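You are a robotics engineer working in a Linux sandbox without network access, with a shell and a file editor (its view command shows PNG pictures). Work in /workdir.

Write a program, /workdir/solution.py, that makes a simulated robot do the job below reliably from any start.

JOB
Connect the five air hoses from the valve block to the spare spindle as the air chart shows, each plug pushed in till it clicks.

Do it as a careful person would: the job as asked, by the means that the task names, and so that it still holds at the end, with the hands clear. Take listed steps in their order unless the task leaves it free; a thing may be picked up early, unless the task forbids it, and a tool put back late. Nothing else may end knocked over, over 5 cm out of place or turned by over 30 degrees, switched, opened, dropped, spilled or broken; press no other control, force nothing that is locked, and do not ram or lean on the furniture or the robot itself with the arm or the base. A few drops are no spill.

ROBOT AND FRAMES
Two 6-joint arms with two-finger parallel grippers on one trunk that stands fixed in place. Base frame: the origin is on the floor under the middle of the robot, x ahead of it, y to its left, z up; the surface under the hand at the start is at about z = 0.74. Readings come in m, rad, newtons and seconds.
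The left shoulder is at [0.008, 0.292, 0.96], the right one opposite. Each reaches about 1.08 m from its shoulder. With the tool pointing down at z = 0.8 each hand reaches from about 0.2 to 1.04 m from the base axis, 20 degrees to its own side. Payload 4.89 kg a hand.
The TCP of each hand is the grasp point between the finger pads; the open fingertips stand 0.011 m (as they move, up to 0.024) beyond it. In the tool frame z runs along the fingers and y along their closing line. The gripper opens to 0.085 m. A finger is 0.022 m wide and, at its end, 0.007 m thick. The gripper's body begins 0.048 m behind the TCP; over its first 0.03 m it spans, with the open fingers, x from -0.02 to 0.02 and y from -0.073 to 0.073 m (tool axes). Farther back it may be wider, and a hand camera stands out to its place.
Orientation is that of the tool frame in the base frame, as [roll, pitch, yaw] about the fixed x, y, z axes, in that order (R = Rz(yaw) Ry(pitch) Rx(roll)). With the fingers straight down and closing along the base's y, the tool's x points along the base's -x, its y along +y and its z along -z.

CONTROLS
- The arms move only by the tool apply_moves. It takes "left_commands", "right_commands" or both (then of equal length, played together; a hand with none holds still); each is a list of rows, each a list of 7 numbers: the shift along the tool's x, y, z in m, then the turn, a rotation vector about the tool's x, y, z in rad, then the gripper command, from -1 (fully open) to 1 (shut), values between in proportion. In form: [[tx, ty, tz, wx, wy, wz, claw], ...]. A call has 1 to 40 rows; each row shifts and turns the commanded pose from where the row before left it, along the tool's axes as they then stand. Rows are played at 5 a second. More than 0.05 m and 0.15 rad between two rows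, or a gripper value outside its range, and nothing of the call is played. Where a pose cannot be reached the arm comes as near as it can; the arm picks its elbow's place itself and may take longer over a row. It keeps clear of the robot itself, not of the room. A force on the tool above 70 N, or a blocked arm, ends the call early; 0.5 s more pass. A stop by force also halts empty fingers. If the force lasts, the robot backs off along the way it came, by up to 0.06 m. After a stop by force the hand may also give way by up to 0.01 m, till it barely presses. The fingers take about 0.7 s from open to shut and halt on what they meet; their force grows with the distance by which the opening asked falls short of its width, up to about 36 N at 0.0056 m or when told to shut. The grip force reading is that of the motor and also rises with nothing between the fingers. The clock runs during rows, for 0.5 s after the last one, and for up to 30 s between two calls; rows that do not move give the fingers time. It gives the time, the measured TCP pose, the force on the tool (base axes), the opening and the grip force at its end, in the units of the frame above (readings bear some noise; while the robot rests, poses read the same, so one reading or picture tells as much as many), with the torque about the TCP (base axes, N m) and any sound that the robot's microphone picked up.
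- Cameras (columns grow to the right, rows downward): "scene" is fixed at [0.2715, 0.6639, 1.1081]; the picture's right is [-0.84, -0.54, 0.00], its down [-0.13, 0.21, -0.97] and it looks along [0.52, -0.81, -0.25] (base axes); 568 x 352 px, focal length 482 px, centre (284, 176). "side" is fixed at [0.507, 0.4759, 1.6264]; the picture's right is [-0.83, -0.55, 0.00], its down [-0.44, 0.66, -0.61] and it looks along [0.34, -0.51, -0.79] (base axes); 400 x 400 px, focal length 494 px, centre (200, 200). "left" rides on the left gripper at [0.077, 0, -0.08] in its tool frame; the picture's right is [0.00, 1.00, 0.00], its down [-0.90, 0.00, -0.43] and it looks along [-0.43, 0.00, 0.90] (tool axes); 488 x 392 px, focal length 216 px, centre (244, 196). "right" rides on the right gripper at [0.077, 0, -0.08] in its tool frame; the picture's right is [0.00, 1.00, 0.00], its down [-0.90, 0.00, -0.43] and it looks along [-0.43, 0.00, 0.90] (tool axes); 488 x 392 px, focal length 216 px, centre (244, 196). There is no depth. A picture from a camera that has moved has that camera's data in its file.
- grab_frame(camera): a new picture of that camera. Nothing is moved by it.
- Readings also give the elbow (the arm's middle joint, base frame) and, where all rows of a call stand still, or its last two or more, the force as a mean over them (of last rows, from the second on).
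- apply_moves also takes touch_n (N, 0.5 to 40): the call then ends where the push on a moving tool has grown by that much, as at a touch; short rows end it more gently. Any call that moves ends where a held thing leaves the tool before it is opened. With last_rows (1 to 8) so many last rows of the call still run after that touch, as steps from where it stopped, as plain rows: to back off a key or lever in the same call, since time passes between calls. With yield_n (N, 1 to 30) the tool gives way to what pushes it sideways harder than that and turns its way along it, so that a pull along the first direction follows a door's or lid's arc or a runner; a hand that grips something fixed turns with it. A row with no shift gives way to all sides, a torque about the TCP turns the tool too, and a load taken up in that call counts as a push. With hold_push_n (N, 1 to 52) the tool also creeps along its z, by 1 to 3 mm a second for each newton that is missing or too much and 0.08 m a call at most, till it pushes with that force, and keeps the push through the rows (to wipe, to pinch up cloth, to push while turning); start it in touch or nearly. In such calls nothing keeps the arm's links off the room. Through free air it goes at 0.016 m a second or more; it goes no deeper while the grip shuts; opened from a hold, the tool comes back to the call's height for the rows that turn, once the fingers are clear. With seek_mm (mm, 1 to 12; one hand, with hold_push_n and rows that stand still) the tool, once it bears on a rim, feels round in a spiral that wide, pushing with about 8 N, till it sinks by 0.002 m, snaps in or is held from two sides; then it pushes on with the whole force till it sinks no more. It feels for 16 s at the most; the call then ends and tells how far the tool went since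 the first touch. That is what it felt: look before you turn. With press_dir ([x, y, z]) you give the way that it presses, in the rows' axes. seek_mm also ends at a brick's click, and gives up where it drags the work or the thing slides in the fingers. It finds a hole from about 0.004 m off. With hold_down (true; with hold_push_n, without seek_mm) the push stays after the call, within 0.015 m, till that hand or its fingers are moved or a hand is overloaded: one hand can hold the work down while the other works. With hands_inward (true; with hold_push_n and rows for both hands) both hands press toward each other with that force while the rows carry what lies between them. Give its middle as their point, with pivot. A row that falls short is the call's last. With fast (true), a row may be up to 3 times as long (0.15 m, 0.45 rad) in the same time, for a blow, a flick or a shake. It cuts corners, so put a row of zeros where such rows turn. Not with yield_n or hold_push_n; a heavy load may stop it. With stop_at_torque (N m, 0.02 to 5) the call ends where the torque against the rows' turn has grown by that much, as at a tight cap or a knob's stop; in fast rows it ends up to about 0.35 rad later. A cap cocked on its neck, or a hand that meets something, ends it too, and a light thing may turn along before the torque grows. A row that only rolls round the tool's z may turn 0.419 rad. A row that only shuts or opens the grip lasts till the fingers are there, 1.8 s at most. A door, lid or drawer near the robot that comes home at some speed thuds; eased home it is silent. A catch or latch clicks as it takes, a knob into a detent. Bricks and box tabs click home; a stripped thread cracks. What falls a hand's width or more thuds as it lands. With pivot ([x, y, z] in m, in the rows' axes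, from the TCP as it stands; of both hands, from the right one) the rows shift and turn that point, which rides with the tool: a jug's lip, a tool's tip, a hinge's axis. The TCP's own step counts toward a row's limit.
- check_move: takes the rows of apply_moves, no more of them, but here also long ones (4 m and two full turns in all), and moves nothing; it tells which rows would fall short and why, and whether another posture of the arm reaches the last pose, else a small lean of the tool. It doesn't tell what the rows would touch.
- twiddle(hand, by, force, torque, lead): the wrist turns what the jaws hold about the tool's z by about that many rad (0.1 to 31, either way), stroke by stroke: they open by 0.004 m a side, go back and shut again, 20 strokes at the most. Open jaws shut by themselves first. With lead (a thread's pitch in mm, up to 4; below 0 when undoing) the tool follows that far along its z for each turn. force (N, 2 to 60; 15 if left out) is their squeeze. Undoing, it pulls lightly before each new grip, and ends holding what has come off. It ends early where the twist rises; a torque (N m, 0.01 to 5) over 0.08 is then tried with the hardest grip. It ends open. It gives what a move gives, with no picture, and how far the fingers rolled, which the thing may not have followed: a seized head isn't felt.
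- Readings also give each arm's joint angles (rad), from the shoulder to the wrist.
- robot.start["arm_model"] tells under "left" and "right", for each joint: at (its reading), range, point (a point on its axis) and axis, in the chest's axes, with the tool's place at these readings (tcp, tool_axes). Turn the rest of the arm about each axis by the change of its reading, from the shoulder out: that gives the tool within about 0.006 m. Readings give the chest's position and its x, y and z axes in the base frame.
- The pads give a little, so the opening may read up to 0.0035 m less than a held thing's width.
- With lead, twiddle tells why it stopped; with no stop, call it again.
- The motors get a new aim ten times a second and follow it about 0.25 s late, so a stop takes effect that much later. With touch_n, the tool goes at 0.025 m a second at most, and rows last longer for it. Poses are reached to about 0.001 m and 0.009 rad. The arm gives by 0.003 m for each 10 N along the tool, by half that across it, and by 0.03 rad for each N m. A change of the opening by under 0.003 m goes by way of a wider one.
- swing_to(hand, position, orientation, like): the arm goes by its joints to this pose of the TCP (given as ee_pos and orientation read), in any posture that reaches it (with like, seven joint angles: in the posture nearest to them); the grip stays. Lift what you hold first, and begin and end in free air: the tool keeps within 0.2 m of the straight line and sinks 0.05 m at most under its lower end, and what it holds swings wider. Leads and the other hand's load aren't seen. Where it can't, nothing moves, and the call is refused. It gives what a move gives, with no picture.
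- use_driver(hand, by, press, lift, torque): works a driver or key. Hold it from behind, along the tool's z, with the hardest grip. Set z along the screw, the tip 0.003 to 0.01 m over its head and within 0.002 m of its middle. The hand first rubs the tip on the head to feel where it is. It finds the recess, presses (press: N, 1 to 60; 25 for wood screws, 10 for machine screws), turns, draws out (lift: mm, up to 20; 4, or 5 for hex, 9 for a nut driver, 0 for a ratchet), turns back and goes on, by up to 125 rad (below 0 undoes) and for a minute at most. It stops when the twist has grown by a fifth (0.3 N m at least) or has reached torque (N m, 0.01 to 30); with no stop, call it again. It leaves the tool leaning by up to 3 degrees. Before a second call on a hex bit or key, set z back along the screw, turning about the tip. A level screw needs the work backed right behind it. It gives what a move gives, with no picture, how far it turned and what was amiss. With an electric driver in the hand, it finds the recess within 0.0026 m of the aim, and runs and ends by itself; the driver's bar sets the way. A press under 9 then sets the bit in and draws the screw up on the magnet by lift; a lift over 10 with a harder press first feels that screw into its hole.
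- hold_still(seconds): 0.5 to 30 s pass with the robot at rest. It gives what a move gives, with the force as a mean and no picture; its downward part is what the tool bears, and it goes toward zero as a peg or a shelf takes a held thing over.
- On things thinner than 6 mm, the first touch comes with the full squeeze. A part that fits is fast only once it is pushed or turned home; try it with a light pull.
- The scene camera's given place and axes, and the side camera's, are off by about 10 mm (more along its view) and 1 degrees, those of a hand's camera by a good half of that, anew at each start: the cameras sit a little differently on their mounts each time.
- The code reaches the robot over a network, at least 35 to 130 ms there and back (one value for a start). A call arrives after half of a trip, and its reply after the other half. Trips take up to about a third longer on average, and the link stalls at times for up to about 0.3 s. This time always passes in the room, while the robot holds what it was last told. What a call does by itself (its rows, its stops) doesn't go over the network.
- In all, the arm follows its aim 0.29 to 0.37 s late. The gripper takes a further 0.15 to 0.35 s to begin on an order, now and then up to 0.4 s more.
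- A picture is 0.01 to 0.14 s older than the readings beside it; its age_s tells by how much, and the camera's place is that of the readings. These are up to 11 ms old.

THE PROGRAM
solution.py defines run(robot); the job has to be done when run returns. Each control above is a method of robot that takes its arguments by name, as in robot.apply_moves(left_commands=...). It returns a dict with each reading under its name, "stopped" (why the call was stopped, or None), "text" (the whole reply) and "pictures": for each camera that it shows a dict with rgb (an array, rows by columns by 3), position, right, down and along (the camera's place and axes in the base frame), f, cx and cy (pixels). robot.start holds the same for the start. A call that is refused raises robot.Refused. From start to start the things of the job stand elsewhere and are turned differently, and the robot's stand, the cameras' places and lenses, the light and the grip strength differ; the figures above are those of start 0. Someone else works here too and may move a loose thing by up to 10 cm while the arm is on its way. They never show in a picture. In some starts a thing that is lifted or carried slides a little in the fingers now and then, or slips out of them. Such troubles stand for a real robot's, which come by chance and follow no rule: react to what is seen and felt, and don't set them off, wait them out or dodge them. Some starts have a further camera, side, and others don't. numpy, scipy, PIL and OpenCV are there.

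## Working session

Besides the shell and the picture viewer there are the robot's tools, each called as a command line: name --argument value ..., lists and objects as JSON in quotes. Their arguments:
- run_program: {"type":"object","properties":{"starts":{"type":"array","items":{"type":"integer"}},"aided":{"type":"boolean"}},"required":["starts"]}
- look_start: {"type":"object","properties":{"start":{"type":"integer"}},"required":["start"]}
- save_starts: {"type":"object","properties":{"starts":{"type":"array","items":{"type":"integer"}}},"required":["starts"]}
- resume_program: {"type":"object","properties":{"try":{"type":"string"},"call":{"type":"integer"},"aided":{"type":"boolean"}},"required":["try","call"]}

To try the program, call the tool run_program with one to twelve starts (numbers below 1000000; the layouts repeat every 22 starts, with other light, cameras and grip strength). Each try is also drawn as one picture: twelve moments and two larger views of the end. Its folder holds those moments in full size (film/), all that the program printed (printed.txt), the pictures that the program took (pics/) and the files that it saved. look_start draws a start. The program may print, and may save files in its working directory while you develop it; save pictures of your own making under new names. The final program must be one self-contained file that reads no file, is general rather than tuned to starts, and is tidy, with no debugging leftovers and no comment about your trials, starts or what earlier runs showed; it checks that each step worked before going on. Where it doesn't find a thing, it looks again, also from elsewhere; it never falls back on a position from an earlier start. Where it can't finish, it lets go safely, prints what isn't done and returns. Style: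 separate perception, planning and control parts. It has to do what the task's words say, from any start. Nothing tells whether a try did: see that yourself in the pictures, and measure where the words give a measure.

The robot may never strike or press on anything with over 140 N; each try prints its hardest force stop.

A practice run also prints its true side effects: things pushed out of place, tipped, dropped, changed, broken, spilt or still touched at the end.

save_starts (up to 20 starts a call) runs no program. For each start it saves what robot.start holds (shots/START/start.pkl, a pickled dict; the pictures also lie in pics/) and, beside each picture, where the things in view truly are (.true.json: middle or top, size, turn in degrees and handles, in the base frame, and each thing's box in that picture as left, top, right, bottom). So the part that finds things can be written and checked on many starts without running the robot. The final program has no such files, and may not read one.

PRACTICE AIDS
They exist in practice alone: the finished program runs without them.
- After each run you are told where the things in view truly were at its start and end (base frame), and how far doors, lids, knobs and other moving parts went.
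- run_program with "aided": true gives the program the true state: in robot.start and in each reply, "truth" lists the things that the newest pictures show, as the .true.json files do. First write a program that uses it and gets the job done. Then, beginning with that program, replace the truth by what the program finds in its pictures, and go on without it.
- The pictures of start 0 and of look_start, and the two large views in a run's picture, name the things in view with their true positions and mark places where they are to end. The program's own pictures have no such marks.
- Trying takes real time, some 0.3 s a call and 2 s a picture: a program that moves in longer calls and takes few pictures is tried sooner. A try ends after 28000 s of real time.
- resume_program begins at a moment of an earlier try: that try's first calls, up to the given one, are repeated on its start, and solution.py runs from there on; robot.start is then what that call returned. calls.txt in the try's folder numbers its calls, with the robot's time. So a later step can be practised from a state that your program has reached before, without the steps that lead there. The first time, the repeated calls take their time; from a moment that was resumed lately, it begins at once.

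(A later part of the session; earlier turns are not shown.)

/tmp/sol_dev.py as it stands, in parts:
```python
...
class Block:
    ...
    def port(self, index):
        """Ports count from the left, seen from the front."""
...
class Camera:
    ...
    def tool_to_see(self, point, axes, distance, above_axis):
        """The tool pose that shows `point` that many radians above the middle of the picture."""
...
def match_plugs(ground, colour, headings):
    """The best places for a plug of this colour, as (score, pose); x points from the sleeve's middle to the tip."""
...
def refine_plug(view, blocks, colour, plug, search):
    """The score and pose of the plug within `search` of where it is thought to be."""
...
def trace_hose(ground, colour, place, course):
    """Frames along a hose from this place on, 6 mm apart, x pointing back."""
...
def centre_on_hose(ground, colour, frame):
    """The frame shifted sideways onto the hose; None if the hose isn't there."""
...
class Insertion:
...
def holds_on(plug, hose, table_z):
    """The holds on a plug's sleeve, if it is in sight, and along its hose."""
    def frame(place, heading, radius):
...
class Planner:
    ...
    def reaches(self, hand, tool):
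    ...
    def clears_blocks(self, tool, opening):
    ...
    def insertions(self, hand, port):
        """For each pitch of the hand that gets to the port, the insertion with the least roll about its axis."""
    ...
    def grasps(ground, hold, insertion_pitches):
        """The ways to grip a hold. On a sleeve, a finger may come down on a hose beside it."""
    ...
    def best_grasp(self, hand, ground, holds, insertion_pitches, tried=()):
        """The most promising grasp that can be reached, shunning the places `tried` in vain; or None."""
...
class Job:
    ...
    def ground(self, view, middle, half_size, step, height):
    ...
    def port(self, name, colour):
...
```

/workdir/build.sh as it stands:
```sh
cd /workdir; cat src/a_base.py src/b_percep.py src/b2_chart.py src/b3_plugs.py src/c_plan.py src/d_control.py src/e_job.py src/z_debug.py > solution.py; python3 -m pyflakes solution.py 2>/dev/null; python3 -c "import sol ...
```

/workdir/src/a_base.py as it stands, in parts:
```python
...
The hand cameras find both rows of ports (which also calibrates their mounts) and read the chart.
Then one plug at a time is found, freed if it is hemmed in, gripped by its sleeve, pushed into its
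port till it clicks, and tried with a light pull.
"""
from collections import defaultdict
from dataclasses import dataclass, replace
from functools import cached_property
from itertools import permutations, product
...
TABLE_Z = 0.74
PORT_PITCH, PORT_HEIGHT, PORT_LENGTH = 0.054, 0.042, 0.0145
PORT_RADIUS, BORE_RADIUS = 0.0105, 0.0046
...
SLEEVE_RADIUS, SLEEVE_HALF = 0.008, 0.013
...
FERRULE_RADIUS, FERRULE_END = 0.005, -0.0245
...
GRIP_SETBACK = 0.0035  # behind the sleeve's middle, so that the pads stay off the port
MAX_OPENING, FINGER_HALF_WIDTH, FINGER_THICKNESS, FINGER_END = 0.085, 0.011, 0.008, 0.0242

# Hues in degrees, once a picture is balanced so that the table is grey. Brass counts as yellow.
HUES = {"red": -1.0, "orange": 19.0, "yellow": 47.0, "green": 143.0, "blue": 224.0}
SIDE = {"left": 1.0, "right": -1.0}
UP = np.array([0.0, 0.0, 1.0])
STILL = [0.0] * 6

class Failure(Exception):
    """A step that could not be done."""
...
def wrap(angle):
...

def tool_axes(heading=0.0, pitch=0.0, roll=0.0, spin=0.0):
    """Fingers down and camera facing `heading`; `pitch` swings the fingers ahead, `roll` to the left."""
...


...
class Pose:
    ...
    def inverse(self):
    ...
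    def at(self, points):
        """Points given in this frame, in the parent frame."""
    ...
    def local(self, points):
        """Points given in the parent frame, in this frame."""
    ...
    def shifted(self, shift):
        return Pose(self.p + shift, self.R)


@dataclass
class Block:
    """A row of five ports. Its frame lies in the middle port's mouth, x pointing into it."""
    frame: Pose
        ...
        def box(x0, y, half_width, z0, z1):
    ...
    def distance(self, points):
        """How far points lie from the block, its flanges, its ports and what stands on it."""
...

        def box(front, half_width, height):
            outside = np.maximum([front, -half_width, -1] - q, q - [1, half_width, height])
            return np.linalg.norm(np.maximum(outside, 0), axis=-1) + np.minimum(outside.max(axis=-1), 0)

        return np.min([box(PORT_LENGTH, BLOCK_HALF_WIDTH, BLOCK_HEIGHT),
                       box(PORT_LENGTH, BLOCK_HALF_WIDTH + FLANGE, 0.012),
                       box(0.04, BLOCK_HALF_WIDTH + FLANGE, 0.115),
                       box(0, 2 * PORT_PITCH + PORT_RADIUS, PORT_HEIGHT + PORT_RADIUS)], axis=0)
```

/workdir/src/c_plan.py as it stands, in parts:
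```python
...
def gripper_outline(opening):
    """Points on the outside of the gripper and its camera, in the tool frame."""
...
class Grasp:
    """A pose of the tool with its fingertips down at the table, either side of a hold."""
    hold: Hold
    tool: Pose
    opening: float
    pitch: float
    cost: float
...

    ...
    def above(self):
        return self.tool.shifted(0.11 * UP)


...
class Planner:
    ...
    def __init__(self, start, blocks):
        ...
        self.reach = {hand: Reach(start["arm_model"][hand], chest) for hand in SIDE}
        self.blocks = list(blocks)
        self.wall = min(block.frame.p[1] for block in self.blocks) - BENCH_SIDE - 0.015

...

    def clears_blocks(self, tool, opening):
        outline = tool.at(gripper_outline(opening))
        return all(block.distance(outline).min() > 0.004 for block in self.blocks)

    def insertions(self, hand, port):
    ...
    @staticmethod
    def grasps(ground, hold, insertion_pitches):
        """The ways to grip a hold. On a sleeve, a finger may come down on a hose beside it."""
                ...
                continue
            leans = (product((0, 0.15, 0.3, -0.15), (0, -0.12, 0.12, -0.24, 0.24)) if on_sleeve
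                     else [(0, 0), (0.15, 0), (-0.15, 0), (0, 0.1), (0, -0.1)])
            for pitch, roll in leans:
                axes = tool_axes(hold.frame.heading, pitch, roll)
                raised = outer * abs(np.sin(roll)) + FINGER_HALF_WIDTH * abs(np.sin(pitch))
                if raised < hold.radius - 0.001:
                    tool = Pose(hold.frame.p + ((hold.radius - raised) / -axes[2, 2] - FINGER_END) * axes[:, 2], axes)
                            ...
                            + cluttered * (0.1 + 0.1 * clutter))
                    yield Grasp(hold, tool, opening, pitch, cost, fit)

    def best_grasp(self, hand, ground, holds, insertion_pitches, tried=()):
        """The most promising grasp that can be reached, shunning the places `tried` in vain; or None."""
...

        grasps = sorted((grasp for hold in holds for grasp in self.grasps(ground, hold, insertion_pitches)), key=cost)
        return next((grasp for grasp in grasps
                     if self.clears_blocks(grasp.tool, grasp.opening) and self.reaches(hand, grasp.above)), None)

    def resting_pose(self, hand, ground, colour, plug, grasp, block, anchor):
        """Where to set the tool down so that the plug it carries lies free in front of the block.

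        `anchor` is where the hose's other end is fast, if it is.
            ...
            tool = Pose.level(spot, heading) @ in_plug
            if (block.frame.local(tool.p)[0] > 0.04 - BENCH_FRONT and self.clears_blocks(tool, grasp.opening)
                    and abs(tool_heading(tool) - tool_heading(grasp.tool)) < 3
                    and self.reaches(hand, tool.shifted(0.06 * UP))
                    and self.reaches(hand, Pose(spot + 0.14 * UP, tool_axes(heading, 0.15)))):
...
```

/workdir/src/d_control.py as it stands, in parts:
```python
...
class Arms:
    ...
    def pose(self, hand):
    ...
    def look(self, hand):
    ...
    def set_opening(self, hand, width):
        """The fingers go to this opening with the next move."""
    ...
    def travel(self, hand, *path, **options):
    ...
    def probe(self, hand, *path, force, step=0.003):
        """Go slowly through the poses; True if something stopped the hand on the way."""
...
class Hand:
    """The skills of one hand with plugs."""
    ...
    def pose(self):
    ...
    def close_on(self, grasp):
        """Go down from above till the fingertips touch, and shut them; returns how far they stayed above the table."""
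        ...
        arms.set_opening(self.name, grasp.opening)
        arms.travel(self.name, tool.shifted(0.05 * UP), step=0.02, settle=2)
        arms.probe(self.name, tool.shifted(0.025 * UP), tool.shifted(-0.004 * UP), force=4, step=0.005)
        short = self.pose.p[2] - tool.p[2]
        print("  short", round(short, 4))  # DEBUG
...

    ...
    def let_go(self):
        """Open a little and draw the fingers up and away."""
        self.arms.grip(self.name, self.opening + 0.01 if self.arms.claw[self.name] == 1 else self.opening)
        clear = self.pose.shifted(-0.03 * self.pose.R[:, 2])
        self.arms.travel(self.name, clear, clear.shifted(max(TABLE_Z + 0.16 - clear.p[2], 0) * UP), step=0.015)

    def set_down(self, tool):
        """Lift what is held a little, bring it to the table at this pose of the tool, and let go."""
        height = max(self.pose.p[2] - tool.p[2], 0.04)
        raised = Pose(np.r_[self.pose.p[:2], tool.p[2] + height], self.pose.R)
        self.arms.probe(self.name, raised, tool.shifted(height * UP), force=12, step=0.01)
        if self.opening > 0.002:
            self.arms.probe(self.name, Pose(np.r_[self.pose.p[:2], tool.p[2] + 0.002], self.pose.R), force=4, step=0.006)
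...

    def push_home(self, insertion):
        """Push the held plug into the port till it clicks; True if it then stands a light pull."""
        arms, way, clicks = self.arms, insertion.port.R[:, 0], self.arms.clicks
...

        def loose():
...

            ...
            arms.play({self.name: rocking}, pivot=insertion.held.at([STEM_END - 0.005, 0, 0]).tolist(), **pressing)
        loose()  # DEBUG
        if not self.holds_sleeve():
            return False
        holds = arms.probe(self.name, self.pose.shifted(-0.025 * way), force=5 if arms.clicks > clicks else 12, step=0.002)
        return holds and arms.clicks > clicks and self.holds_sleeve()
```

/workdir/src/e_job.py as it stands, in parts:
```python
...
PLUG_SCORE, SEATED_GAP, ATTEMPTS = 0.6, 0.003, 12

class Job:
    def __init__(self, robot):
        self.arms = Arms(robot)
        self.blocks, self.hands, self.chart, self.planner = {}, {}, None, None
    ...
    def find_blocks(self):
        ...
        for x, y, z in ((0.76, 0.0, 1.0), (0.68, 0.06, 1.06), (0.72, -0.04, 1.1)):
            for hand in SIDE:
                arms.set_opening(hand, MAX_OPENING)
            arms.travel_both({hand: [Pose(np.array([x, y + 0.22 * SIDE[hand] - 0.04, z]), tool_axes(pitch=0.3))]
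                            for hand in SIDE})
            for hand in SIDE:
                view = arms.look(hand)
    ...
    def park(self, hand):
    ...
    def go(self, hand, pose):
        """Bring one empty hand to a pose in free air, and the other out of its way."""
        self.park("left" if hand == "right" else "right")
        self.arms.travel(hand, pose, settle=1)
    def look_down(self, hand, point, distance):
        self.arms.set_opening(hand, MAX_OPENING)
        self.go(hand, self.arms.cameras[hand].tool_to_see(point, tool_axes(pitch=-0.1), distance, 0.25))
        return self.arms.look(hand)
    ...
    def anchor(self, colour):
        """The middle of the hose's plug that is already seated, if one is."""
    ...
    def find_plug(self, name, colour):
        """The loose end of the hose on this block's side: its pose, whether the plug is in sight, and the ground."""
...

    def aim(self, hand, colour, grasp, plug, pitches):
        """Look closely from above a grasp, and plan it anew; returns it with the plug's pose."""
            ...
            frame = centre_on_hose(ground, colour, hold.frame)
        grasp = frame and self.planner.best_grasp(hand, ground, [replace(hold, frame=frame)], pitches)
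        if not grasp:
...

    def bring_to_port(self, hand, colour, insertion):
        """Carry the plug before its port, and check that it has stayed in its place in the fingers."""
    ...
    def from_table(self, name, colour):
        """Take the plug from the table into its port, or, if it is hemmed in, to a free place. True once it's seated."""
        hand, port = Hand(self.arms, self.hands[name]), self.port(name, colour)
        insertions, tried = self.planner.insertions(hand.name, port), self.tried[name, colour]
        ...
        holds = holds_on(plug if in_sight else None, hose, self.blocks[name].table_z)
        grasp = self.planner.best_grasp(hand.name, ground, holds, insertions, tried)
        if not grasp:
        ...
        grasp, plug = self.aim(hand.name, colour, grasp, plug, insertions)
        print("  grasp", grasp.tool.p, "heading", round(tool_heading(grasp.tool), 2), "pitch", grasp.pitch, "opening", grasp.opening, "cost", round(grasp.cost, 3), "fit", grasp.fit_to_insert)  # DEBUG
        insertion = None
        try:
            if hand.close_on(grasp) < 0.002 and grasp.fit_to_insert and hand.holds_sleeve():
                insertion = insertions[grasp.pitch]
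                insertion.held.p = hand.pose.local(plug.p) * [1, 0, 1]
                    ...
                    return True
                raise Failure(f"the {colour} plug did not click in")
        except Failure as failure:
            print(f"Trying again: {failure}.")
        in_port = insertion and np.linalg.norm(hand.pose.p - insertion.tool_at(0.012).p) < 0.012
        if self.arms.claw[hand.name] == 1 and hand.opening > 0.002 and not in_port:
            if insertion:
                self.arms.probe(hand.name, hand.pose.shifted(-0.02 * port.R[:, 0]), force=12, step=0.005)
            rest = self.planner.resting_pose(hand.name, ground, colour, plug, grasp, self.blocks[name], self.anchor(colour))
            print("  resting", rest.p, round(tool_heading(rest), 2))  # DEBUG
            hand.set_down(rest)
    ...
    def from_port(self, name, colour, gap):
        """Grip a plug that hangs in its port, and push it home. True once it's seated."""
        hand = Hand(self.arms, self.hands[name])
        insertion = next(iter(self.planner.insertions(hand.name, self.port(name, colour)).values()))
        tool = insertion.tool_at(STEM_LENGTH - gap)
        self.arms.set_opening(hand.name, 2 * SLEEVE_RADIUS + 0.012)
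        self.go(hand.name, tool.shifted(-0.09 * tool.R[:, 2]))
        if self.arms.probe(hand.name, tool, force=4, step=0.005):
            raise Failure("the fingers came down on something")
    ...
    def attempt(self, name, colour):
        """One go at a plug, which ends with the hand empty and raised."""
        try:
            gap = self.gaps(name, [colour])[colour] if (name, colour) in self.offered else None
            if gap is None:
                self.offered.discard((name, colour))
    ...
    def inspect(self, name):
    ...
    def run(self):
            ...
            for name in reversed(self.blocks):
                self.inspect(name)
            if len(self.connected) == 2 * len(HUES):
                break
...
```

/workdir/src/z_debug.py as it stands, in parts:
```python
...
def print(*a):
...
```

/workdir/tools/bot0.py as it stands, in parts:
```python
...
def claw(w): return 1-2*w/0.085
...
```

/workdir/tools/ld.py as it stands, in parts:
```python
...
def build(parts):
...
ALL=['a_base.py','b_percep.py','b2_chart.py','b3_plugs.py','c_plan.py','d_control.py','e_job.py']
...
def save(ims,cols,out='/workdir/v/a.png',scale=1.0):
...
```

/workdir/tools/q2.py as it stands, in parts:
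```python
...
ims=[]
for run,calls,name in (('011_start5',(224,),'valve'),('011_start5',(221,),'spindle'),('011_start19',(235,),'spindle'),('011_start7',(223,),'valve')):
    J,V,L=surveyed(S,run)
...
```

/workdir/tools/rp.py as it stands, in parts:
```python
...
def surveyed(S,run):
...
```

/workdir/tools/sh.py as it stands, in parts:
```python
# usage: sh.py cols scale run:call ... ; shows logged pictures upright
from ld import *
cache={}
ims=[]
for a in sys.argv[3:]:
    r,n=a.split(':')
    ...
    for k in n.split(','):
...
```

```bash
cd /workdir && cat > solution.py <<'E'
import numpy as np
from scipy.spatial.transform import Rotation
np.set_printoptions(precision=4,suppress=True,linewidth=170)
def run(robot):
    st=robot.start
    R=Rotation.from_euler('xyz',st['left_orientation']).as_matrix()
    way=R.T@[1,0,0]
    def go(d,look=True):
        r=robot.apply_moves(left_commands=[list(way*d)+[0,0,0,1]]+[[0]*6+[1]]*2)
        t=[x['centre'][0] for x in robot.grab_frame(camera='left')['truth'] if x['name']=='orange hose plug'][:1] if look else ''
        print(d,r['left_ee_pos'][0],r['left_wrist_force'][0],*[l[7:] for l in r['text'].split('\n') if l.startswith('heard')],t)
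    go(0.012,0);go(0.008,0);go(0.008)
    go(-0.009)
    for i in range(3): go(-0.002)
    go(0.008);go(0.006)
    go(-0.012)
    for i in range(6): go(-0.002)
    go(0.008);go(0.008);go(0.004)
E
```

```text
(no output)
```

resume_program --try "runs/011_start5" --call 34 --aided true

```text
start 5: the program ran to its end; ended at 78 s after 36 calls; force stops 0; side effects: air orange plug a is still touched; picture: runs/013_start5/film.png
truly, at the start (base frame, m): green air hose middle [0.662, -0.16, 0.744]; green hose plug middle [0.642, 0.173, 0.748], turned 4.0 degrees; green hose plug middle [0.68, -0.493, 0.748], turned -178.0 degrees; blue air hose middle [0.681, -0.055, 0.744]; blue hose plug middle [0.675, 0.266, 0.748], turned -180.0 degrees; blue hose plug middle [0.689, -0.377, 0.748], turned 2.0 degrees; orange air hose middle [0.741, -0.054, 0.745]; orange hose plug middle [0.779, 0.276, 0.748], turned -15.0 degrees; orange hose plug middle [0.724, -0.387, 0.748], turned 177.0 degrees; red air hose middle [0.766, -0.133, 0.744]; red hose plug middle [0.791, 0.186, 0.748], turned 171.0 degrees; red hose plug middle [0.764, -0.454, 0.748], turned -1.0 degrees; yellow air hose middle [0.779, 0.032, 0.745]; yellow hose plug middle [0.729, 0.362, 0.748], turned -174.0 degrees; yellow hose plug middle [0.818, -0.298, 0.748], turned 4.0 degrees
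truly, at the end (base frame, m): green air hose middle [0.659, -0.161, 0.744]; green hose plug middle [0.643, 0.172, 0.748], turned 60.0 degrees; green hose plug middle [0.681, -0.493, 0.748], turned 13.0 degrees; blue air hose middle [0.668, -0.057, 0.744]; blue hose plug middle [0.673, 0.264, 0.748], turned 1.0 degrees; blue hose plug middle [0.687, -0.378, 0.748], turned -172.0 degrees; orange air hose middle [0.696, -0.205, 0.754]; orange hose plug middle [0.86, -0.023, 0.782], turned -90.0 degrees; orange hose plug middle [0.742, -0.503, 0.748], turned -163.0 degrees; red air hose middle [0.766, -0.133, 0.744]; red hose plug middle [0.791, 0.186, 0.748], turned 171.0 degrees; red hose plug middle [0.764, -0.454, 0.748], turned -1.0 degrees; yellow air hose middle [0.779, 0.032, 0.745]; yellow hose plug middle [0.729, 0.362, 0.748], turned -174.0 degrees; yellow hose plug middle [0.818, -0.298, 0.748], turned 4.0 degrees; air chart middle [1.133, -0.026, 0.873], turned -90.0 degrees
0.012 0.8486 -3.6 
0.008 0.8547 -11.4 
0.008 0.8598 -20.0 snap [0.865]
-0.009 0.8591 9.8 [0.864]
-0.002 0.8579 9.8 [0.863]
-0.002 0.8564 9.6 [0.861]
-0.002 0.8514 3.5 [0.856]
0.008 0.8547 -10.7 [0.86]
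0.006 0.8598 -17.0 [0.865]
-0.012 0.8559 10.5 [0.861]
-0.002 0.8524 3.4 [0.858]
-0.002 0.8502 3.2 [0.855]
-0.002 0.8463 -0.6 pop [0.851]
-0.002 0.8432 -0.2 [0.849]
-0.002 0.842 -0.5 [0.847]
-0.002 0.8405 -0.4 [0.845]
0.008 0.8474 -0.9 [0.852]
0.008 0.8541 -8.9 [0.859]
0.004 0.8556 -13.7 [0.86]
```

```bash
cd /workdir && grep -n -A8 "PLUG valve red 0" runs/011_start19/debug.txt | cut -c1-150; cat > tools/q1.py <<'E'
from rp import *
S=build(ALL)
J,V,L=surveyed(S,'011_start19')
k=[i for i in V if i>80][:8]; print(k)
b=J.blocks['valve']; c='red'
for k0 in k:
    v=V[k0]
    if v.tool.p[2]>0.95: break
k1=min(i for i in V if i>k0); print(k0,k1)
g=J.ground(v,b.frame.at([-0.15,0.11,-0.042]),(0.27,0.38),0.002,0.008)
pl=S.match_plugs(g,c,np.radians(np.arange(0,360,15)))[0][1]; sc,pl=S.refine_plug(v,J.blocks.values(),c,pl,0.004)
hose=S.trace_hose(g,c,pl.at([S.FERRULE_END,0,0]),pl.heading+np.pi)
print(pl.p,len(hose))
ins=J.planner.insertions('left',J.port('valve',c)); print(ins.keys())
for h in S.holds_on(pl,hose,0.74)[:16]:
    G=list(J.planner.grasps(g,h,ins))
    print(h.frame.p,round(h.frame.heading,2),len(G),sum(J.planner.clears_blocks(x.tool,x.opening) for x in G),sum(J.planner.clears_blocks(x.tool,x.opening) and J.planner.reaches('left',x.above) for x in G))
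G=J.planner.best_grasp('left',g,S.holds_on(pl,hose,0.74),ins); print(G.hold.frame.p,G.opening,G.pitch)
v1=V[k1]; g1=J.ground(v1,G.hold.frame.p,(0.06,0.06),0.001,0.003); f=S.centre_on_hose(g1,c,G.hold.frame); print(f and f.p)
print(len(list(J.planner.grasps(g1,S.replace(G.hold,frame=f),ins))))
save([v.rgb[::-1,::-1],v1.rgb[::-1,::-1]],2,scale=1.6)
E
cd tools && python3 q1.py
```

```text
129:PLUG valve red 0
130-     #86 t=157.3 l n=6 [0.7568, 0.1454, 1.0077] w 0.0849 F [0.6, -0.9, 0.4]  
131-     #87 grab_frame {'camera': 'left'}
132-  cand [(0.79, [0.864, 0.176], 1.54), (0.42, [0.792, -0.226], -1.83), (0.4, [0.822, -0.074], 1.38), (0.37, [0.843, 0.005], -1.88)]
133-     #88 t=163.3 l n=11 [0.8269, -0.0609, 0.8747] w 0.0849 F [-0.4, 0.5, -0.3]  
134-     #89 grab_frame {'camera': 'left'}
135-Trying again: the red hose does not lie as it seemed to.
136-PLUG valve red 1
137-     #90 t=166.5 l n=11 [0.7571, 0.1446, 1.0077] w 0.0849 F [-0.7, -0.1, 0.6]  
[87, 89, 91, 93, 95, 97, 99, 101]
87 89
[0.864 0.176 0.748] 65
dict_keys([0, 0.15, 0.3])
[0.864 0.173 0.748] 1.54 36 0 0
[0.864 0.176 0.748] -1.61 36 0 0
[0.863 0.134 0.743] 1.51 10 0 0
[0.863 0.134 0.743] -1.63 10 0 0
[0.862 0.116 0.743] 1.54 10 0 0
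[0.862 0.116 0.743] -1.6 10 0 0
[0.861 0.098 0.743] 1.5 10 0 0
[0.861 0.098 0.743] -1.64 10 0 0
[0.86  0.08  0.743] 1.49 10 0 0
[0.86  0.08  0.743] -1.65 10 0 0
[0.858 0.062 0.743] 1.46 10 0 0
[0.858 0.062 0.743] -1.69 10 0 0
[0.855 0.044 0.743] 1.44 0 0 0
[0.855 0.044 0.743] -1.7 0 0 0
[0.852 0.026 0.743] 1.34 0 0 0
[0.852 0.026 0.743] -1.8 0 0 0
[ 0.829 -0.06   0.743] 0.012 0
NoneTraceback (most recent call last):
  File "/workdir/tools/q1.py", line 20, in <module>
    print(len(list(J.planner.grasps(g1,S.replace(G.hold,frame=f),ins))))
              ~~~~^^^^^^^^^^^^^^^^^^^^^^^^^^^^^^^^^^^^^^^^^^^^^^^^^^^^
  File "/tmp/sol_dev.py", line 662, in grasps
    clutter = ground.sample(ground.cluttered, hold.frame.at(prints)).mean(axis=1).max()
                                              ^^^^^^^^^^^^^
AttributeError: 'NoneType' object has no attribute 'at'
```

View /workdir/v/a.png

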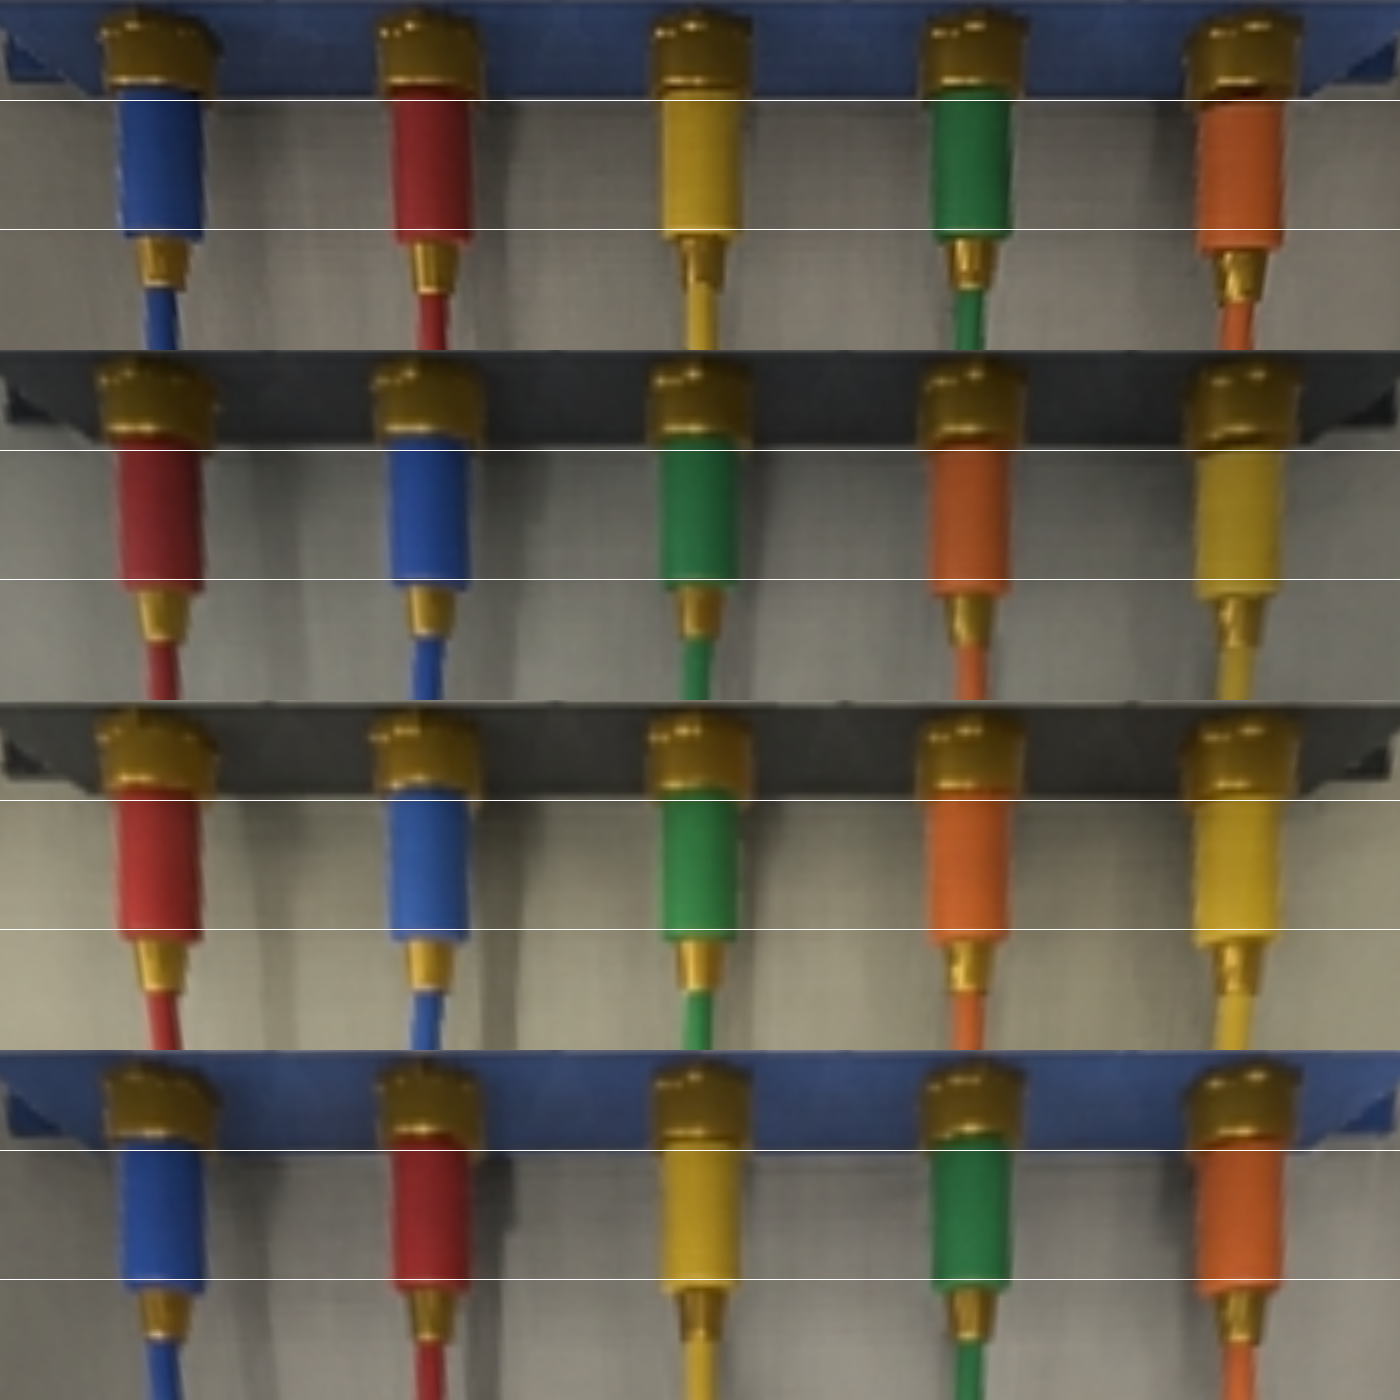

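```bash
cd /workdir && python3 tools/sh.py 2 1.5 011_start19:87,89
```

```text
(no output)
```

View /workdir/v/a.png

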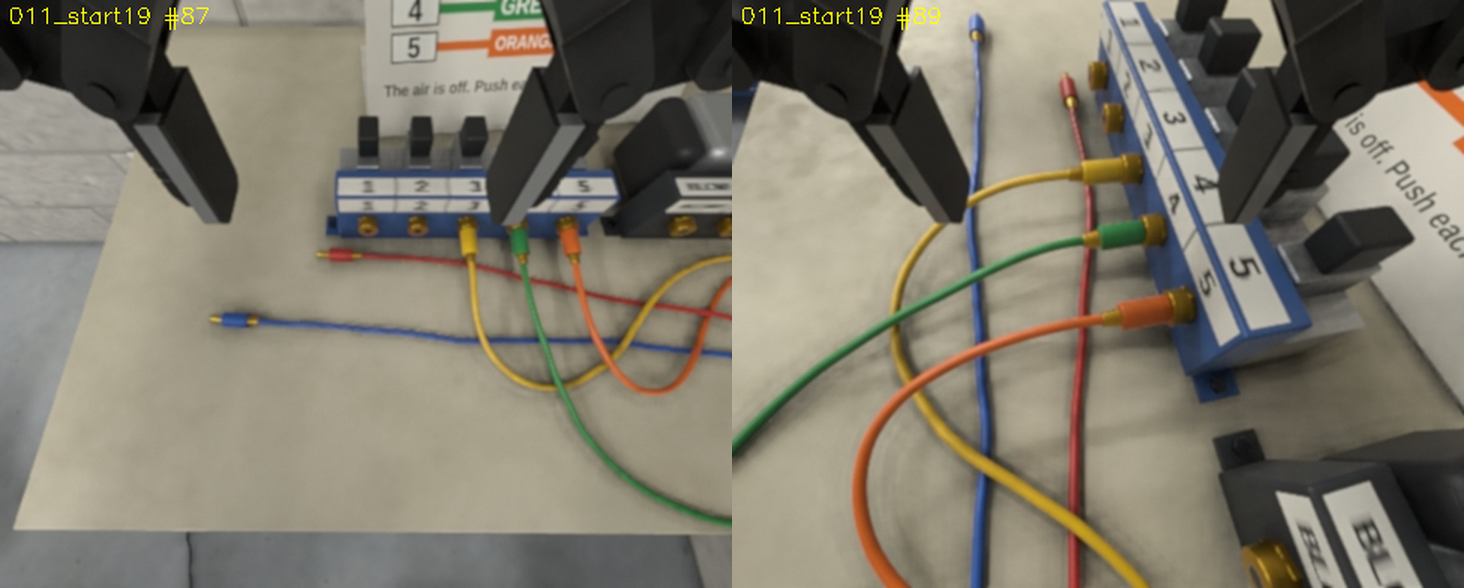

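```bash
cd /workdir && cp -r src src_v2 && python3 - <<'E'
import re
def sub(f,a,b,n=1):
    s=open(f).read(); assert s.count(a)>=1,(f,a); open(f,'w').write(s.replace(a,b) if n==0 else s.replace(a,b,n))
A,C,D,E='src/a_base.py','src/c_plan.py','src/d_control.py','src/e_job.py'
sub(A,"""Then one plug at a time is found, freed if it is hemmed in, gripped by its sleeve, pushed into its
port till it clicks, and tried with a light pull.
""","""Then one plug at a time is found, freed if it is hemmed in, gripped by its sleeve and pushed into
its port till it clicks. At the end all plugs are looked over.
""")
sub(A,"from collections import defaultdict\n","from collections import defaultdict\nfrom contextlib import contextmanager\n")
sub(A,"""        return Pose(self.p + shift, self.R)
""","""        return Pose(self.p + shift, self.R)

    def withdrawn(self, distance):
        \"\"\"A tool's pose drawn back along its fingers.\"\"\"
        return self.shifted(-distance * self.R[:, 2])
""")
sub(A,"""        def box(front, half_width, height):
            outside = np.maximum([front, -half_width, -1] - q, q - [1, half_width, height])
            return np.linalg.norm(np.maximum(outside, 0), axis=-1) + np.minimum(outside.max(axis=-1), 0)

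""","""        def box(front, half_width, height):
            return box_distance(q, [front, -half_width, -1], [1, half_width, height])

""")
sub(A,"""def tool_axes(""","""def box_distance(points, low, high):
    outside = np.maximum(low - points, points - high)
    return np.linalg.norm(np.maximum(outside, 0), axis=-1) + np.minimum(outside.max(axis=-1), 0)


def tool_axes(""")
# planner
sub(C,"return self.tool.shifted(0.11 * UP)","return self.tool.withdrawn(0.11)")
sub(C,"self.blocks = list(blocks)\n","self.blocks, self.taken_ports = list(blocks), []\n")
sub(C,"""    def clears_blocks(self, tool, opening):
        outline = tool.at(gripper_outline(opening))
        return all(block.distance(outline).min() > 0.004 for block in self.blocks)
""","""    def clearance(self, tool, opening):
        \"\"\"How far the gripper stays from the blocks and from the plugs and hoses that stand out of them.\"\"\"
        outline = tool.at(gripper_outline(opening))
        plugs = [box_distance(port.local(outline), [-0.07, -SLEEVE_RADIUS, -0.012], [0, SLEEVE_RADIUS, SLEEVE_RADIUS])
                 for port in self.taken_ports]
        return np.min([block.distance(outline) for block in self.blocks] + plugs)

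    def viewpoint(self, hand, camera, point, distance):
        \"\"\"The pose from which the hand sees a point most nearly from above.\"\"\"
        tools = [camera.tool_to_see(point, tool_axes(pitch=pitch), distance, 0.25) for pitch in (-0.1, 0.1, 0.3, 0.5)]
        return next((tool for tool in tools if self.reaches(hand, tool)), tools[-1])
""")
sub(C,"""            leans = (product((0, 0.15, 0.3, -0.15), (0, -0.12, 0.12, -0.24, 0.24)) if on_sleeve
                     else [(0, 0), (0.15, 0), (-0.15, 0), (0, 0.1), (0, -0.1)])
""","""            leans = (product((0, 0.15, 0.3, -0.15), 0.12 * np.arange(-4, 5)) if on_sleeve
                     else [(0, 0), (0.15, 0), (-0.15, 0), (0, 0.1), (0, -0.1)])
""")
sub(C,"if raised < hold.radius - 0.001:","if raised < hold.radius + (0.001 if on_sleeve else -0.001):")
sub(C,"def best_grasp(self, hand, ground, holds, insertion_pitches, tried=()):","def best_grasp(self, hand, ground, holds, insertion_pitches, margin, tried=()):")
sub(C,"if self.clears_blocks(grasp.tool, grasp.opening) and self.reaches(hand, grasp.above)), None)","if self.clearance(grasp.tool, grasp.opening) > margin and self.reaches(hand, grasp.above)), None)")
sub(C,"and self.clears_blocks(tool, grasp.opening)\n","and self.clearance(tool, grasp.opening) > 0.005\n")
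# control
sub(D,"""        arms.travel(self.name, tool.shifted(0.05 * UP), step=0.02, settle=2)
        arms.probe(self.name, tool.shifted(0.025 * UP), tool.shifted(-0.004 * UP), force=4, step=0.005)
""","""        arms.travel(self.name, tool.withdrawn(0.055), step=0.02, settle=2)
        arms.probe(self.name, tool.withdrawn(-0.004), force=4, step=0.005)
""")
sub(D,"""        clear = self.pose.shifted(-0.03 * self.pose.R[:, 2])
        self.arms.travel(self.name, clear, clear.shifted(max(TABLE_Z + 0.16 - clear.p[2], 0) * UP), step=0.015)
""","""        clear = self.pose.withdrawn(0.035)
        self.arms.travel(self.name, clear, clear.shifted([-0.04, 0, max(TABLE_Z + 0.16 - clear.p[2], 0)]), step=0.015)
""")
sub(D,"""        height = max(self.pose.p[2] - tool.p[2], 0.04)
        raised = Pose(np.r_[self.pose.p[:2], tool.p[2] + height], self.pose.R)
        self.arms.probe(self.name, raised, tool.shifted(height * UP), force=12, step=0.01)
""","""        raised = self.pose.withdrawn(max(tool.p[2] + 0.04 - self.pose.p[2], 0))
        self.arms.probe(self.name, raised, tool.shifted((raised.p[2] - tool.p[2]) * UP), force=12, step=0.01)
""")
sub(D,"Push the held plug into the port till it clicks; True if it then stands a light pull.","Push the held plug into the port, feeling for the bore and rocking it if need be; True if it clicks.")
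s=open(D).read(); i=s.index("        loose()  # DEBUG")
open(D,'w').write(s[:i]+"""        loose()  # DEBUG
        load = np.dot(arms.state[self.name + "_wrist_force"], way)
        if load < -8:
            arms.travel(self.name, self.pose.shifted(load / ARM_STIFFNESS * way))
        return arms.clicks > clicks


""")
sub(A,"MAX_OPENING, FINGER_HALF_WIDTH, FINGER_THICKNESS, FINGER_END = 0.085, 0.011, 0.008, 0.0242\n","MAX_OPENING, FINGER_HALF_WIDTH, FINGER_THICKNESS, FINGER_END = 0.085, 0.011, 0.008, 0.0242\nARM_STIFFNESS = 4000.0  # N/m\n")
# job
sub(E,"self.go(hand, self.arms.cameras[hand].tool_to_see(point, tool_axes(pitch=-0.1), distance, 0.25))","self.go(hand, self.planner.viewpoint(hand, self.arms.cameras[hand], point, distance))")
sub(E,"[replace(hold, frame=frame)], pitches)","[replace(hold, frame=frame)], pitches, 0.003)")
sub(E,"holds, insertions, tried)","holds, insertions, 0.005, tried)")
sub(E,"""        try:
            if hand.close_on(grasp)""","""        with may_fail():
            if hand.close_on(grasp)""")
sub(E,"""did not click in")
        except Failure as failure:
            print(f"Trying again: {failure}.")
""","""did not click in")
""")
sub(E,"self.go(hand.name, tool.shifted(-0.09 * tool.R[:, 2]))","self.go(hand.name, tool.withdrawn(0.06).shifted([-0.03, 0, 0.04]))")
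sub(E,"if self.arms.probe(hand.name, tool, force=4, step=0.005):","if self.arms.probe(hand.name, tool.withdrawn(0.035), tool, force=4, step=0.005):")
sub(E,"""        try:
            gap = self.gaps""","""        self.planner.taken_ports = [self.port(*plug) for plug in self.connected]
        with may_fail():
            gap = self.gaps""")
sub(E,"""        except Failure as failure:
            print(f"Trying again: {failure}.")
        self.clear(self.hands[name])

    def clear(self, hand):
        if self.arms.claw[hand] == 1 or self.arms.pose(hand).p[2] < TABLE_Z + 0.12:
            Hand(self.arms, hand).let_go()
""","""        hand = Hand(self.arms, self.hands[name])
        if self.arms.claw[hand.name] == 1 or hand.pose.p[2] < TABLE_Z + 0.1:
            with may_fail():
                hand.let_go()
""")
sub(E,"""                self.inspect(name)
""","""                with may_fail():
                    self.inspect(name)
""")
sub(E,"""

class Job:""","""

@contextmanager
def may_fail():
    \"\"\"A step whose failure is told, and then made good by the steps after it.\"\"\"
    try:
        yield
    except Failure as failure:
        print(f"Trying again: {failure}.")


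class Job:""")
E
sh build.sh; cat > tools/q1.py <<'E'
from rp import *
S=build(ALL)
for run,k,c in (('011_start3',24,'orange'),('011_start19',24,'red'),('011_start19',87,'red')):
    J,V,L=surveyed(S,run)
    v=V[k]; b=J.blocks['valve']
    g=J.ground(v,b.frame.at([-0.15,0.11,-0.042]),(0.27,0.38),0.002,0.008)
    pl=S.match_plugs(g,c,np.radians(np.arange(0,360,15)))[0][1]; sc,pl=S.refine_plug(v,J.blocks.values(),c,pl,0.004)
    hose=S.trace_hose(g,c,pl.at([S.FERRULE_END,0,0]),pl.heading+np.pi)
    ins=J.planner.insertions('left',J.port('valve',c))
    if k>30: J.planner.taken_ports=[b.port(i) for i in (2,3,4)]
    t=time.time(); G=J.planner.best_grasp('left',g,S.holds_on(pl,hose,0.74),ins,0.005)
    print(pl.p,G and (G.hold.frame.p,G.tool.R[:,2],G.opening,G.cost,J.planner.clearance(G.tool,G.opening)),time.time()-t)
E
cd tools; python3 q1.py
```

```text
[0.856 0.142 0.747] None 0.7636535167694092
[0.875 0.175 0.748] None 0.20711779594421387
[0.864 0.176 0.748] (array([0.864, 0.173, 0.748]), array([ 0.343, -0.162, -0.925]), 0.022, np.float64(0.17821287361795374), np.float64(0.005192031268068672)) 0.22180581092834473
```

```bash
cd /workdir/tools && cat > q1.py <<'E'
from rp import *
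S=build(ALL)
J,V,L=surveyed(S,'011_start3')
for x in (0.846,0.856,0.865,0.875):
  for y in (0.139,0.112):
    out=[]
    for roll in (0.24,0.36,0.48,0.6,0.72):
        axes=S.tool_axes(1.57,0,-roll); raised=0.019*np.sin(roll)
        p=np.array([x,y,0.748]); tool=S.Pose(p+((0.008-raised)/-axes[2,2]-S.FINGER_END)*axes[:,2],axes)
        o=tool.at(S.gripper_outline(0.022)); d=J.blocks['valve'].distance(o)
        out.append((round(d.min()*1e3,1),o[d.argmin()][[0,2]].round(3).tolist(),J.planner.reaches('left',tool.withdrawn(0.11))))
    print(x,y,out)
E
python3 q1.py | sed 's/np.float64//g'
```

```text
0.846 0.139 [((8.2), [0.868, 0.793], np.True_), ((11.5), [0.864, 0.753], np.True_), ((13.4), [0.862, 0.758], np.True_), ((16.0), [0.86, 0.761], np.True_), ((19.5), [0.856, 0.765], np.True_)]
0.846 0.112 [((8.1), [0.868, 0.793], np.True_), ((11.5), [0.864, 0.753], np.True_), ((13.3), [0.862, 0.758], np.True_), ((15.9), [0.86, 0.761], np.True_), ((19.4), [0.856, 0.765], np.True_)]
0.856 0.139 [((0.3), [0.89, 0.821], np.True_), ((1.5), [0.874, 0.753], np.True_), ((3.4), [0.872, 0.758], np.True_), ((6.0), [0.87, 0.761], np.True_), ((9.5), [0.866, 0.765], np.True_)]
0.856 0.112 [((0.2), [0.89, 0.821], np.True_), ((1.5), [0.874, 0.753], np.True_), ((3.3), [0.872, 0.758], np.True_), ((5.9), [0.87, 0.761], np.True_), ((9.4), [0.866, 0.765], np.True_)]
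0.865 0.139 [((-8.6), [0.884, 0.768], np.True_), ((-7.5), [0.883, 0.753], np.True_), ((-5.6), [0.881, 0.758], np.True_), ((-3.0), [0.879, 0.761], np.True_), ((0.5), [0.875, 0.765], np.True_)]
0.865 0.112 [((-8.7), [0.884, 0.768], np.True_), ((-7.5), [0.883, 0.753], np.True_), ((-5.7), [0.881, 0.758], np.True_), ((-3.1), [0.879, 0.761], np.True_), ((0.4), [0.875, 0.765], np.True_)]
0.875 0.139 [((-18.6), [0.894, 0.768], np.True_), ((-17.5), [0.893, 0.753], np.True_), ((-15.6), [0.891, 0.758], np.True_), ((-13.0), [0.889, 0.761], np.True_), ((-9.5), [0.885, 0.765], np.True_)]
0.875 0.112 [((-18.7), [0.894, 0.768], np.True_), ((-17.5), [0.893, 0.753], np.True_), ((-15.7), [0.891, 0.758], np.True_), ((-13.1), [0.889, 0.761], np.True_), ((-9.6), [0.885, 0.765], np.True_)]
```

```bash
cd /workdir && python3 - <<'E'
def sub(f,a,b,n=1):
    s=open(f).read(); assert s.count(a)>=1,(f,a); open(f,'w').write(s.replace(a,b) if n==0 else s.replace(a,b,n))
A,C,D,E='src/a_base.py','src/c_plan.py','src/d_control.py','src/e_job.py'
sub(A,"""        def box(front, half_width, height):
            return box_distance(q, [front, -half_width, -1], [1, half_width, height])
""","""        def box(front, half_width, top, bottom=-1):
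            return box_distance(q, [front, -half_width, bottom], [1, half_width, top])
""")
sub(A,"""                       box(0, 2 * PORT_PITCH + PORT_RADIUS, PORT_HEIGHT + PORT_RADIUS)], axis=0)""","""                       box(0, 2 * PORT_PITCH + PORT_RADIUS, PORT_HEIGHT + PORT_RADIUS, PORT_HEIGHT - PORT_RADIUS)],
                      axis=0)""")
# grasps know their hand; either hand may free a plug
sub(C,"""    hold: Hold
    tool: Pose
""","""    hand: str
    hold: Hold
    tool: Pose
""")
sub(C,"def grasps(ground, hold, insertion_pitches):","def grasps(hand, ground, hold, insertion_pitches):")
sub(C,"yield Grasp(hold, tool,","yield Grasp(hand, hold, tool,")
sub(C,"self.grasps(ground, hold, insertion_pitches)), key=cost)","self.grasps(hand, ground, hold, insertion_pitches)),\n                        key=cost)")
sub(C,"""and self.reaches(hand, tool.shifted(0.06 * UP))""","""and self.reaches(grasp.hand, tool.shifted(0.06 * UP))""")
sub(C,"""        \"\"\"Where to set the tool down so that the plug it carries lies free in front of the block.
""","""        \"\"\"Where to set the tool down so that the plug it carries lies free for `hand` in front of the block.
""")
sub(A,"""SIDE = {"left": 1.0, "right": -1.0}
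""","""SIDE = {"left": 1.0, "right": -1.0}
OTHER = {"left": "right", "right": "left"}
""")
sub(E,"""self.park("left" if hand == "right" else "right")""","self.park(OTHER[hand])")
s=open(E).read(); i=s.index("    def aim("); j=s.index("    def bring_to_port")
s=s[:i]+'''    def choose_grasp(self, name, colour, pitches):
        """A grasp on the plug or its hose, by the other hand if need be; with the plug's pose and the ground."""
        hand, tried = self.hands[name], self.tried[name, colour]
        plug, in_sight, ground = self.find_plug(name, colour)
        hose = trace_hose(ground, colour, plug.at([FERRULE_END if in_sight else 0, 0, 0]), plug.heading + np.pi)
        holds = holds_on(plug if in_sight else None, hose, self.blocks[name].table_z)
        grasp = (self.planner.best_grasp(hand, ground, holds, pitches, 0.005, tried)
                 or self.planner.best_grasp(OTHER[hand], ground, holds, (), 0.005, tried))
        if not grasp:
            raise Failure(f"the {colour} hose can't be gripped as it lies")
        tried.append(grasp.hold.frame.p)
        return *self.aim(colour, grasp, plug, pitches if grasp.hand == hand else ()), ground

    def aim(self, colour, grasp, plug, pitches):
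        """Look closely from above a grasp, and plan it anew; returns it with the plug's pose."""
        self.arms.set_opening(grasp.hand, MAX_OPENING)
        self.go(grasp.hand, grasp.above)
        view, hold = self.arms.look(grasp.hand), grasp.hold
        ground = self.ground(view, hold.frame.p, (0.06, 0.06), 0.001, hold.radius)
        if hold.radius == SLEEVE_RADIUS:
            score, seen = refine_plug(view, self.blocks.values(), colour, plug, 0.02)
            print("  close", round(float(score), 2), plug.local(seen.p), round(wrap(seen.heading - plug.heading), 2))  # DEBUG
            unmoved = score > PLUG_SCORE and abs(wrap(seen.heading - plug.heading)) < 0.5
            frame, plug = seen @ plug.inverse() @ hold.frame if unmoved else None, seen
        else:
            frame = centre_on_hose(ground, colour, hold.frame)
        grasp = frame and self.planner.best_grasp(grasp.hand, ground, [replace(hold, frame=frame)], pitches, 0.003)
        if not grasp:
            raise Failure(f"the {colour} hose does not lie as it seemed to")
        return grasp, plug

'''+s[j:]
i=s.index("        hand, port = Hand(self.arms, self.hands[name]), self.port(name, colour)"); j=s.index('        print("  grasp"')
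s=s[:i]+'''        port = self.port(name, colour)
        insertions = self.planner.insertions(self.hands[name], port)
        grasp, plug, ground = self.choose_grasp(name, colour, insertions)
        hand = Hand(self.arms, grasp.hand)
'''+s[j:]
s=s.replace('print("  grasp", grasp.tool.p,','print("  grasp", grasp.hand, grasp.tool.p, grasp.tool.R[:, 2].round(2),')
s=s.replace("rest = self.planner.resting_pose(hand.name, ground, colour, plug, grasp, self.blocks[name], self.anchor(colour))","rest = self.planner.resting_pose(self.hands[name], ground, colour, plug, grasp, self.blocks[name],\n                                             self.anchor(colour))")
s=s.replace("""        hand = Hand(self.arms, self.hands[name])
        if self.arms.claw[hand.name] == 1 or hand.pose.p[2] < TABLE_Z + 0.1:
            with may_fail():
                hand.let_go()
""","""        for hand in SIDE:
            if self.arms.claw[hand] == 1 or self.arms.pose(hand).p[2] < TABLE_Z + 0.1:
                with may_fail():
                    Hand(self.arms, hand).let_go()
""").replace("One go at a plug, which ends with the hand empty and raised.","One go at a plug, which ends with the hands empty and raised.")
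open(E,'w').write(s)
E
sh build.sh; cat > tools/q1.py <<'E'
from rp import *
S=build(ALL)
for run,k,c in (('011_start3',24,'orange'),('011_start19',24,'red'),('011_start19',87,'red')):
    J,V,L=surveyed(S,run)
    v=V[k]; b=J.blocks['valve']
    g=J.ground(v,b.frame.at([-0.15,0.11,-0.042]),(0.27,0.38),0.002,0.008)
    pl=S.match_plugs(g,c,np.radians(np.arange(0,360,15)))[0][1]; sc,pl=S.refine_plug(v,J.blocks.values(),c,pl,0.004)
    hose=S.trace_hose(g,c,pl.at([S.FERRULE_END,0,0]),pl.heading+np.pi)
    ins=J.planner.insertions('left',J.port('valve',c))
    if k>30: J.planner.taken_ports=[b.port(i) for i in (2,3,4)]
    for h in S.SIDE:
        t=time.time(); G=J.planner.best_grasp(h,g,S.holds_on(pl,hose,0.74),ins,0.005)
        print(h,pl.p,G and (G.hold.frame.p,G.tool.R[:,2],G.opening,G.cost,J.planner.clearance(G.tool,G.opening), J.planner.resting_pose('left',g,c,pl,G,b,None).p),time.time()-t)
E
cd tools; python3 q1.py
```

```text
left [0.856 0.142 0.747] (array([0.856, 0.139, 0.748]), array([ 0.462, -0.   , -0.887]), 0.022, np.float64(0.18367255419110218), np.float64(0.0063834754596550775), array([0.775, 0.302, 0.77 ])) 0.24038481712341309
right [0.856 0.142 0.747] (array([0.856, 0.139, 0.748]), array([ 0.462, -0.   , -0.887]), 0.022, np.float64(0.18367255419110218), np.float64(0.0063834754596550775), array([0.764, 0.202, 0.77 ])) 0.26644325256347656
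left [0.875 0.175 0.748] None 0.1355276107788086
right [0.875 0.175 0.748] None 0.13638806343078613
left [0.864 0.176 0.748] (array([0.864, 0.173, 0.748]), array([ 0.343, -0.162, -0.925]), 0.022, np.float64(0.17821287361795374), np.float64(0.005192031268068672), array([0.727, 0.175, 0.771])) 0.345273494720459
right [0.864 0.176 0.748] (array([0.864, 0.173, 0.748]), array([ 0.461, -0.016, -0.887]), 0.022, np.float64(0.18367255419110218), np.float64(0.007781463075455575), array([0.724, 0.172, 0.77 ])) 0.37901830673217773
```

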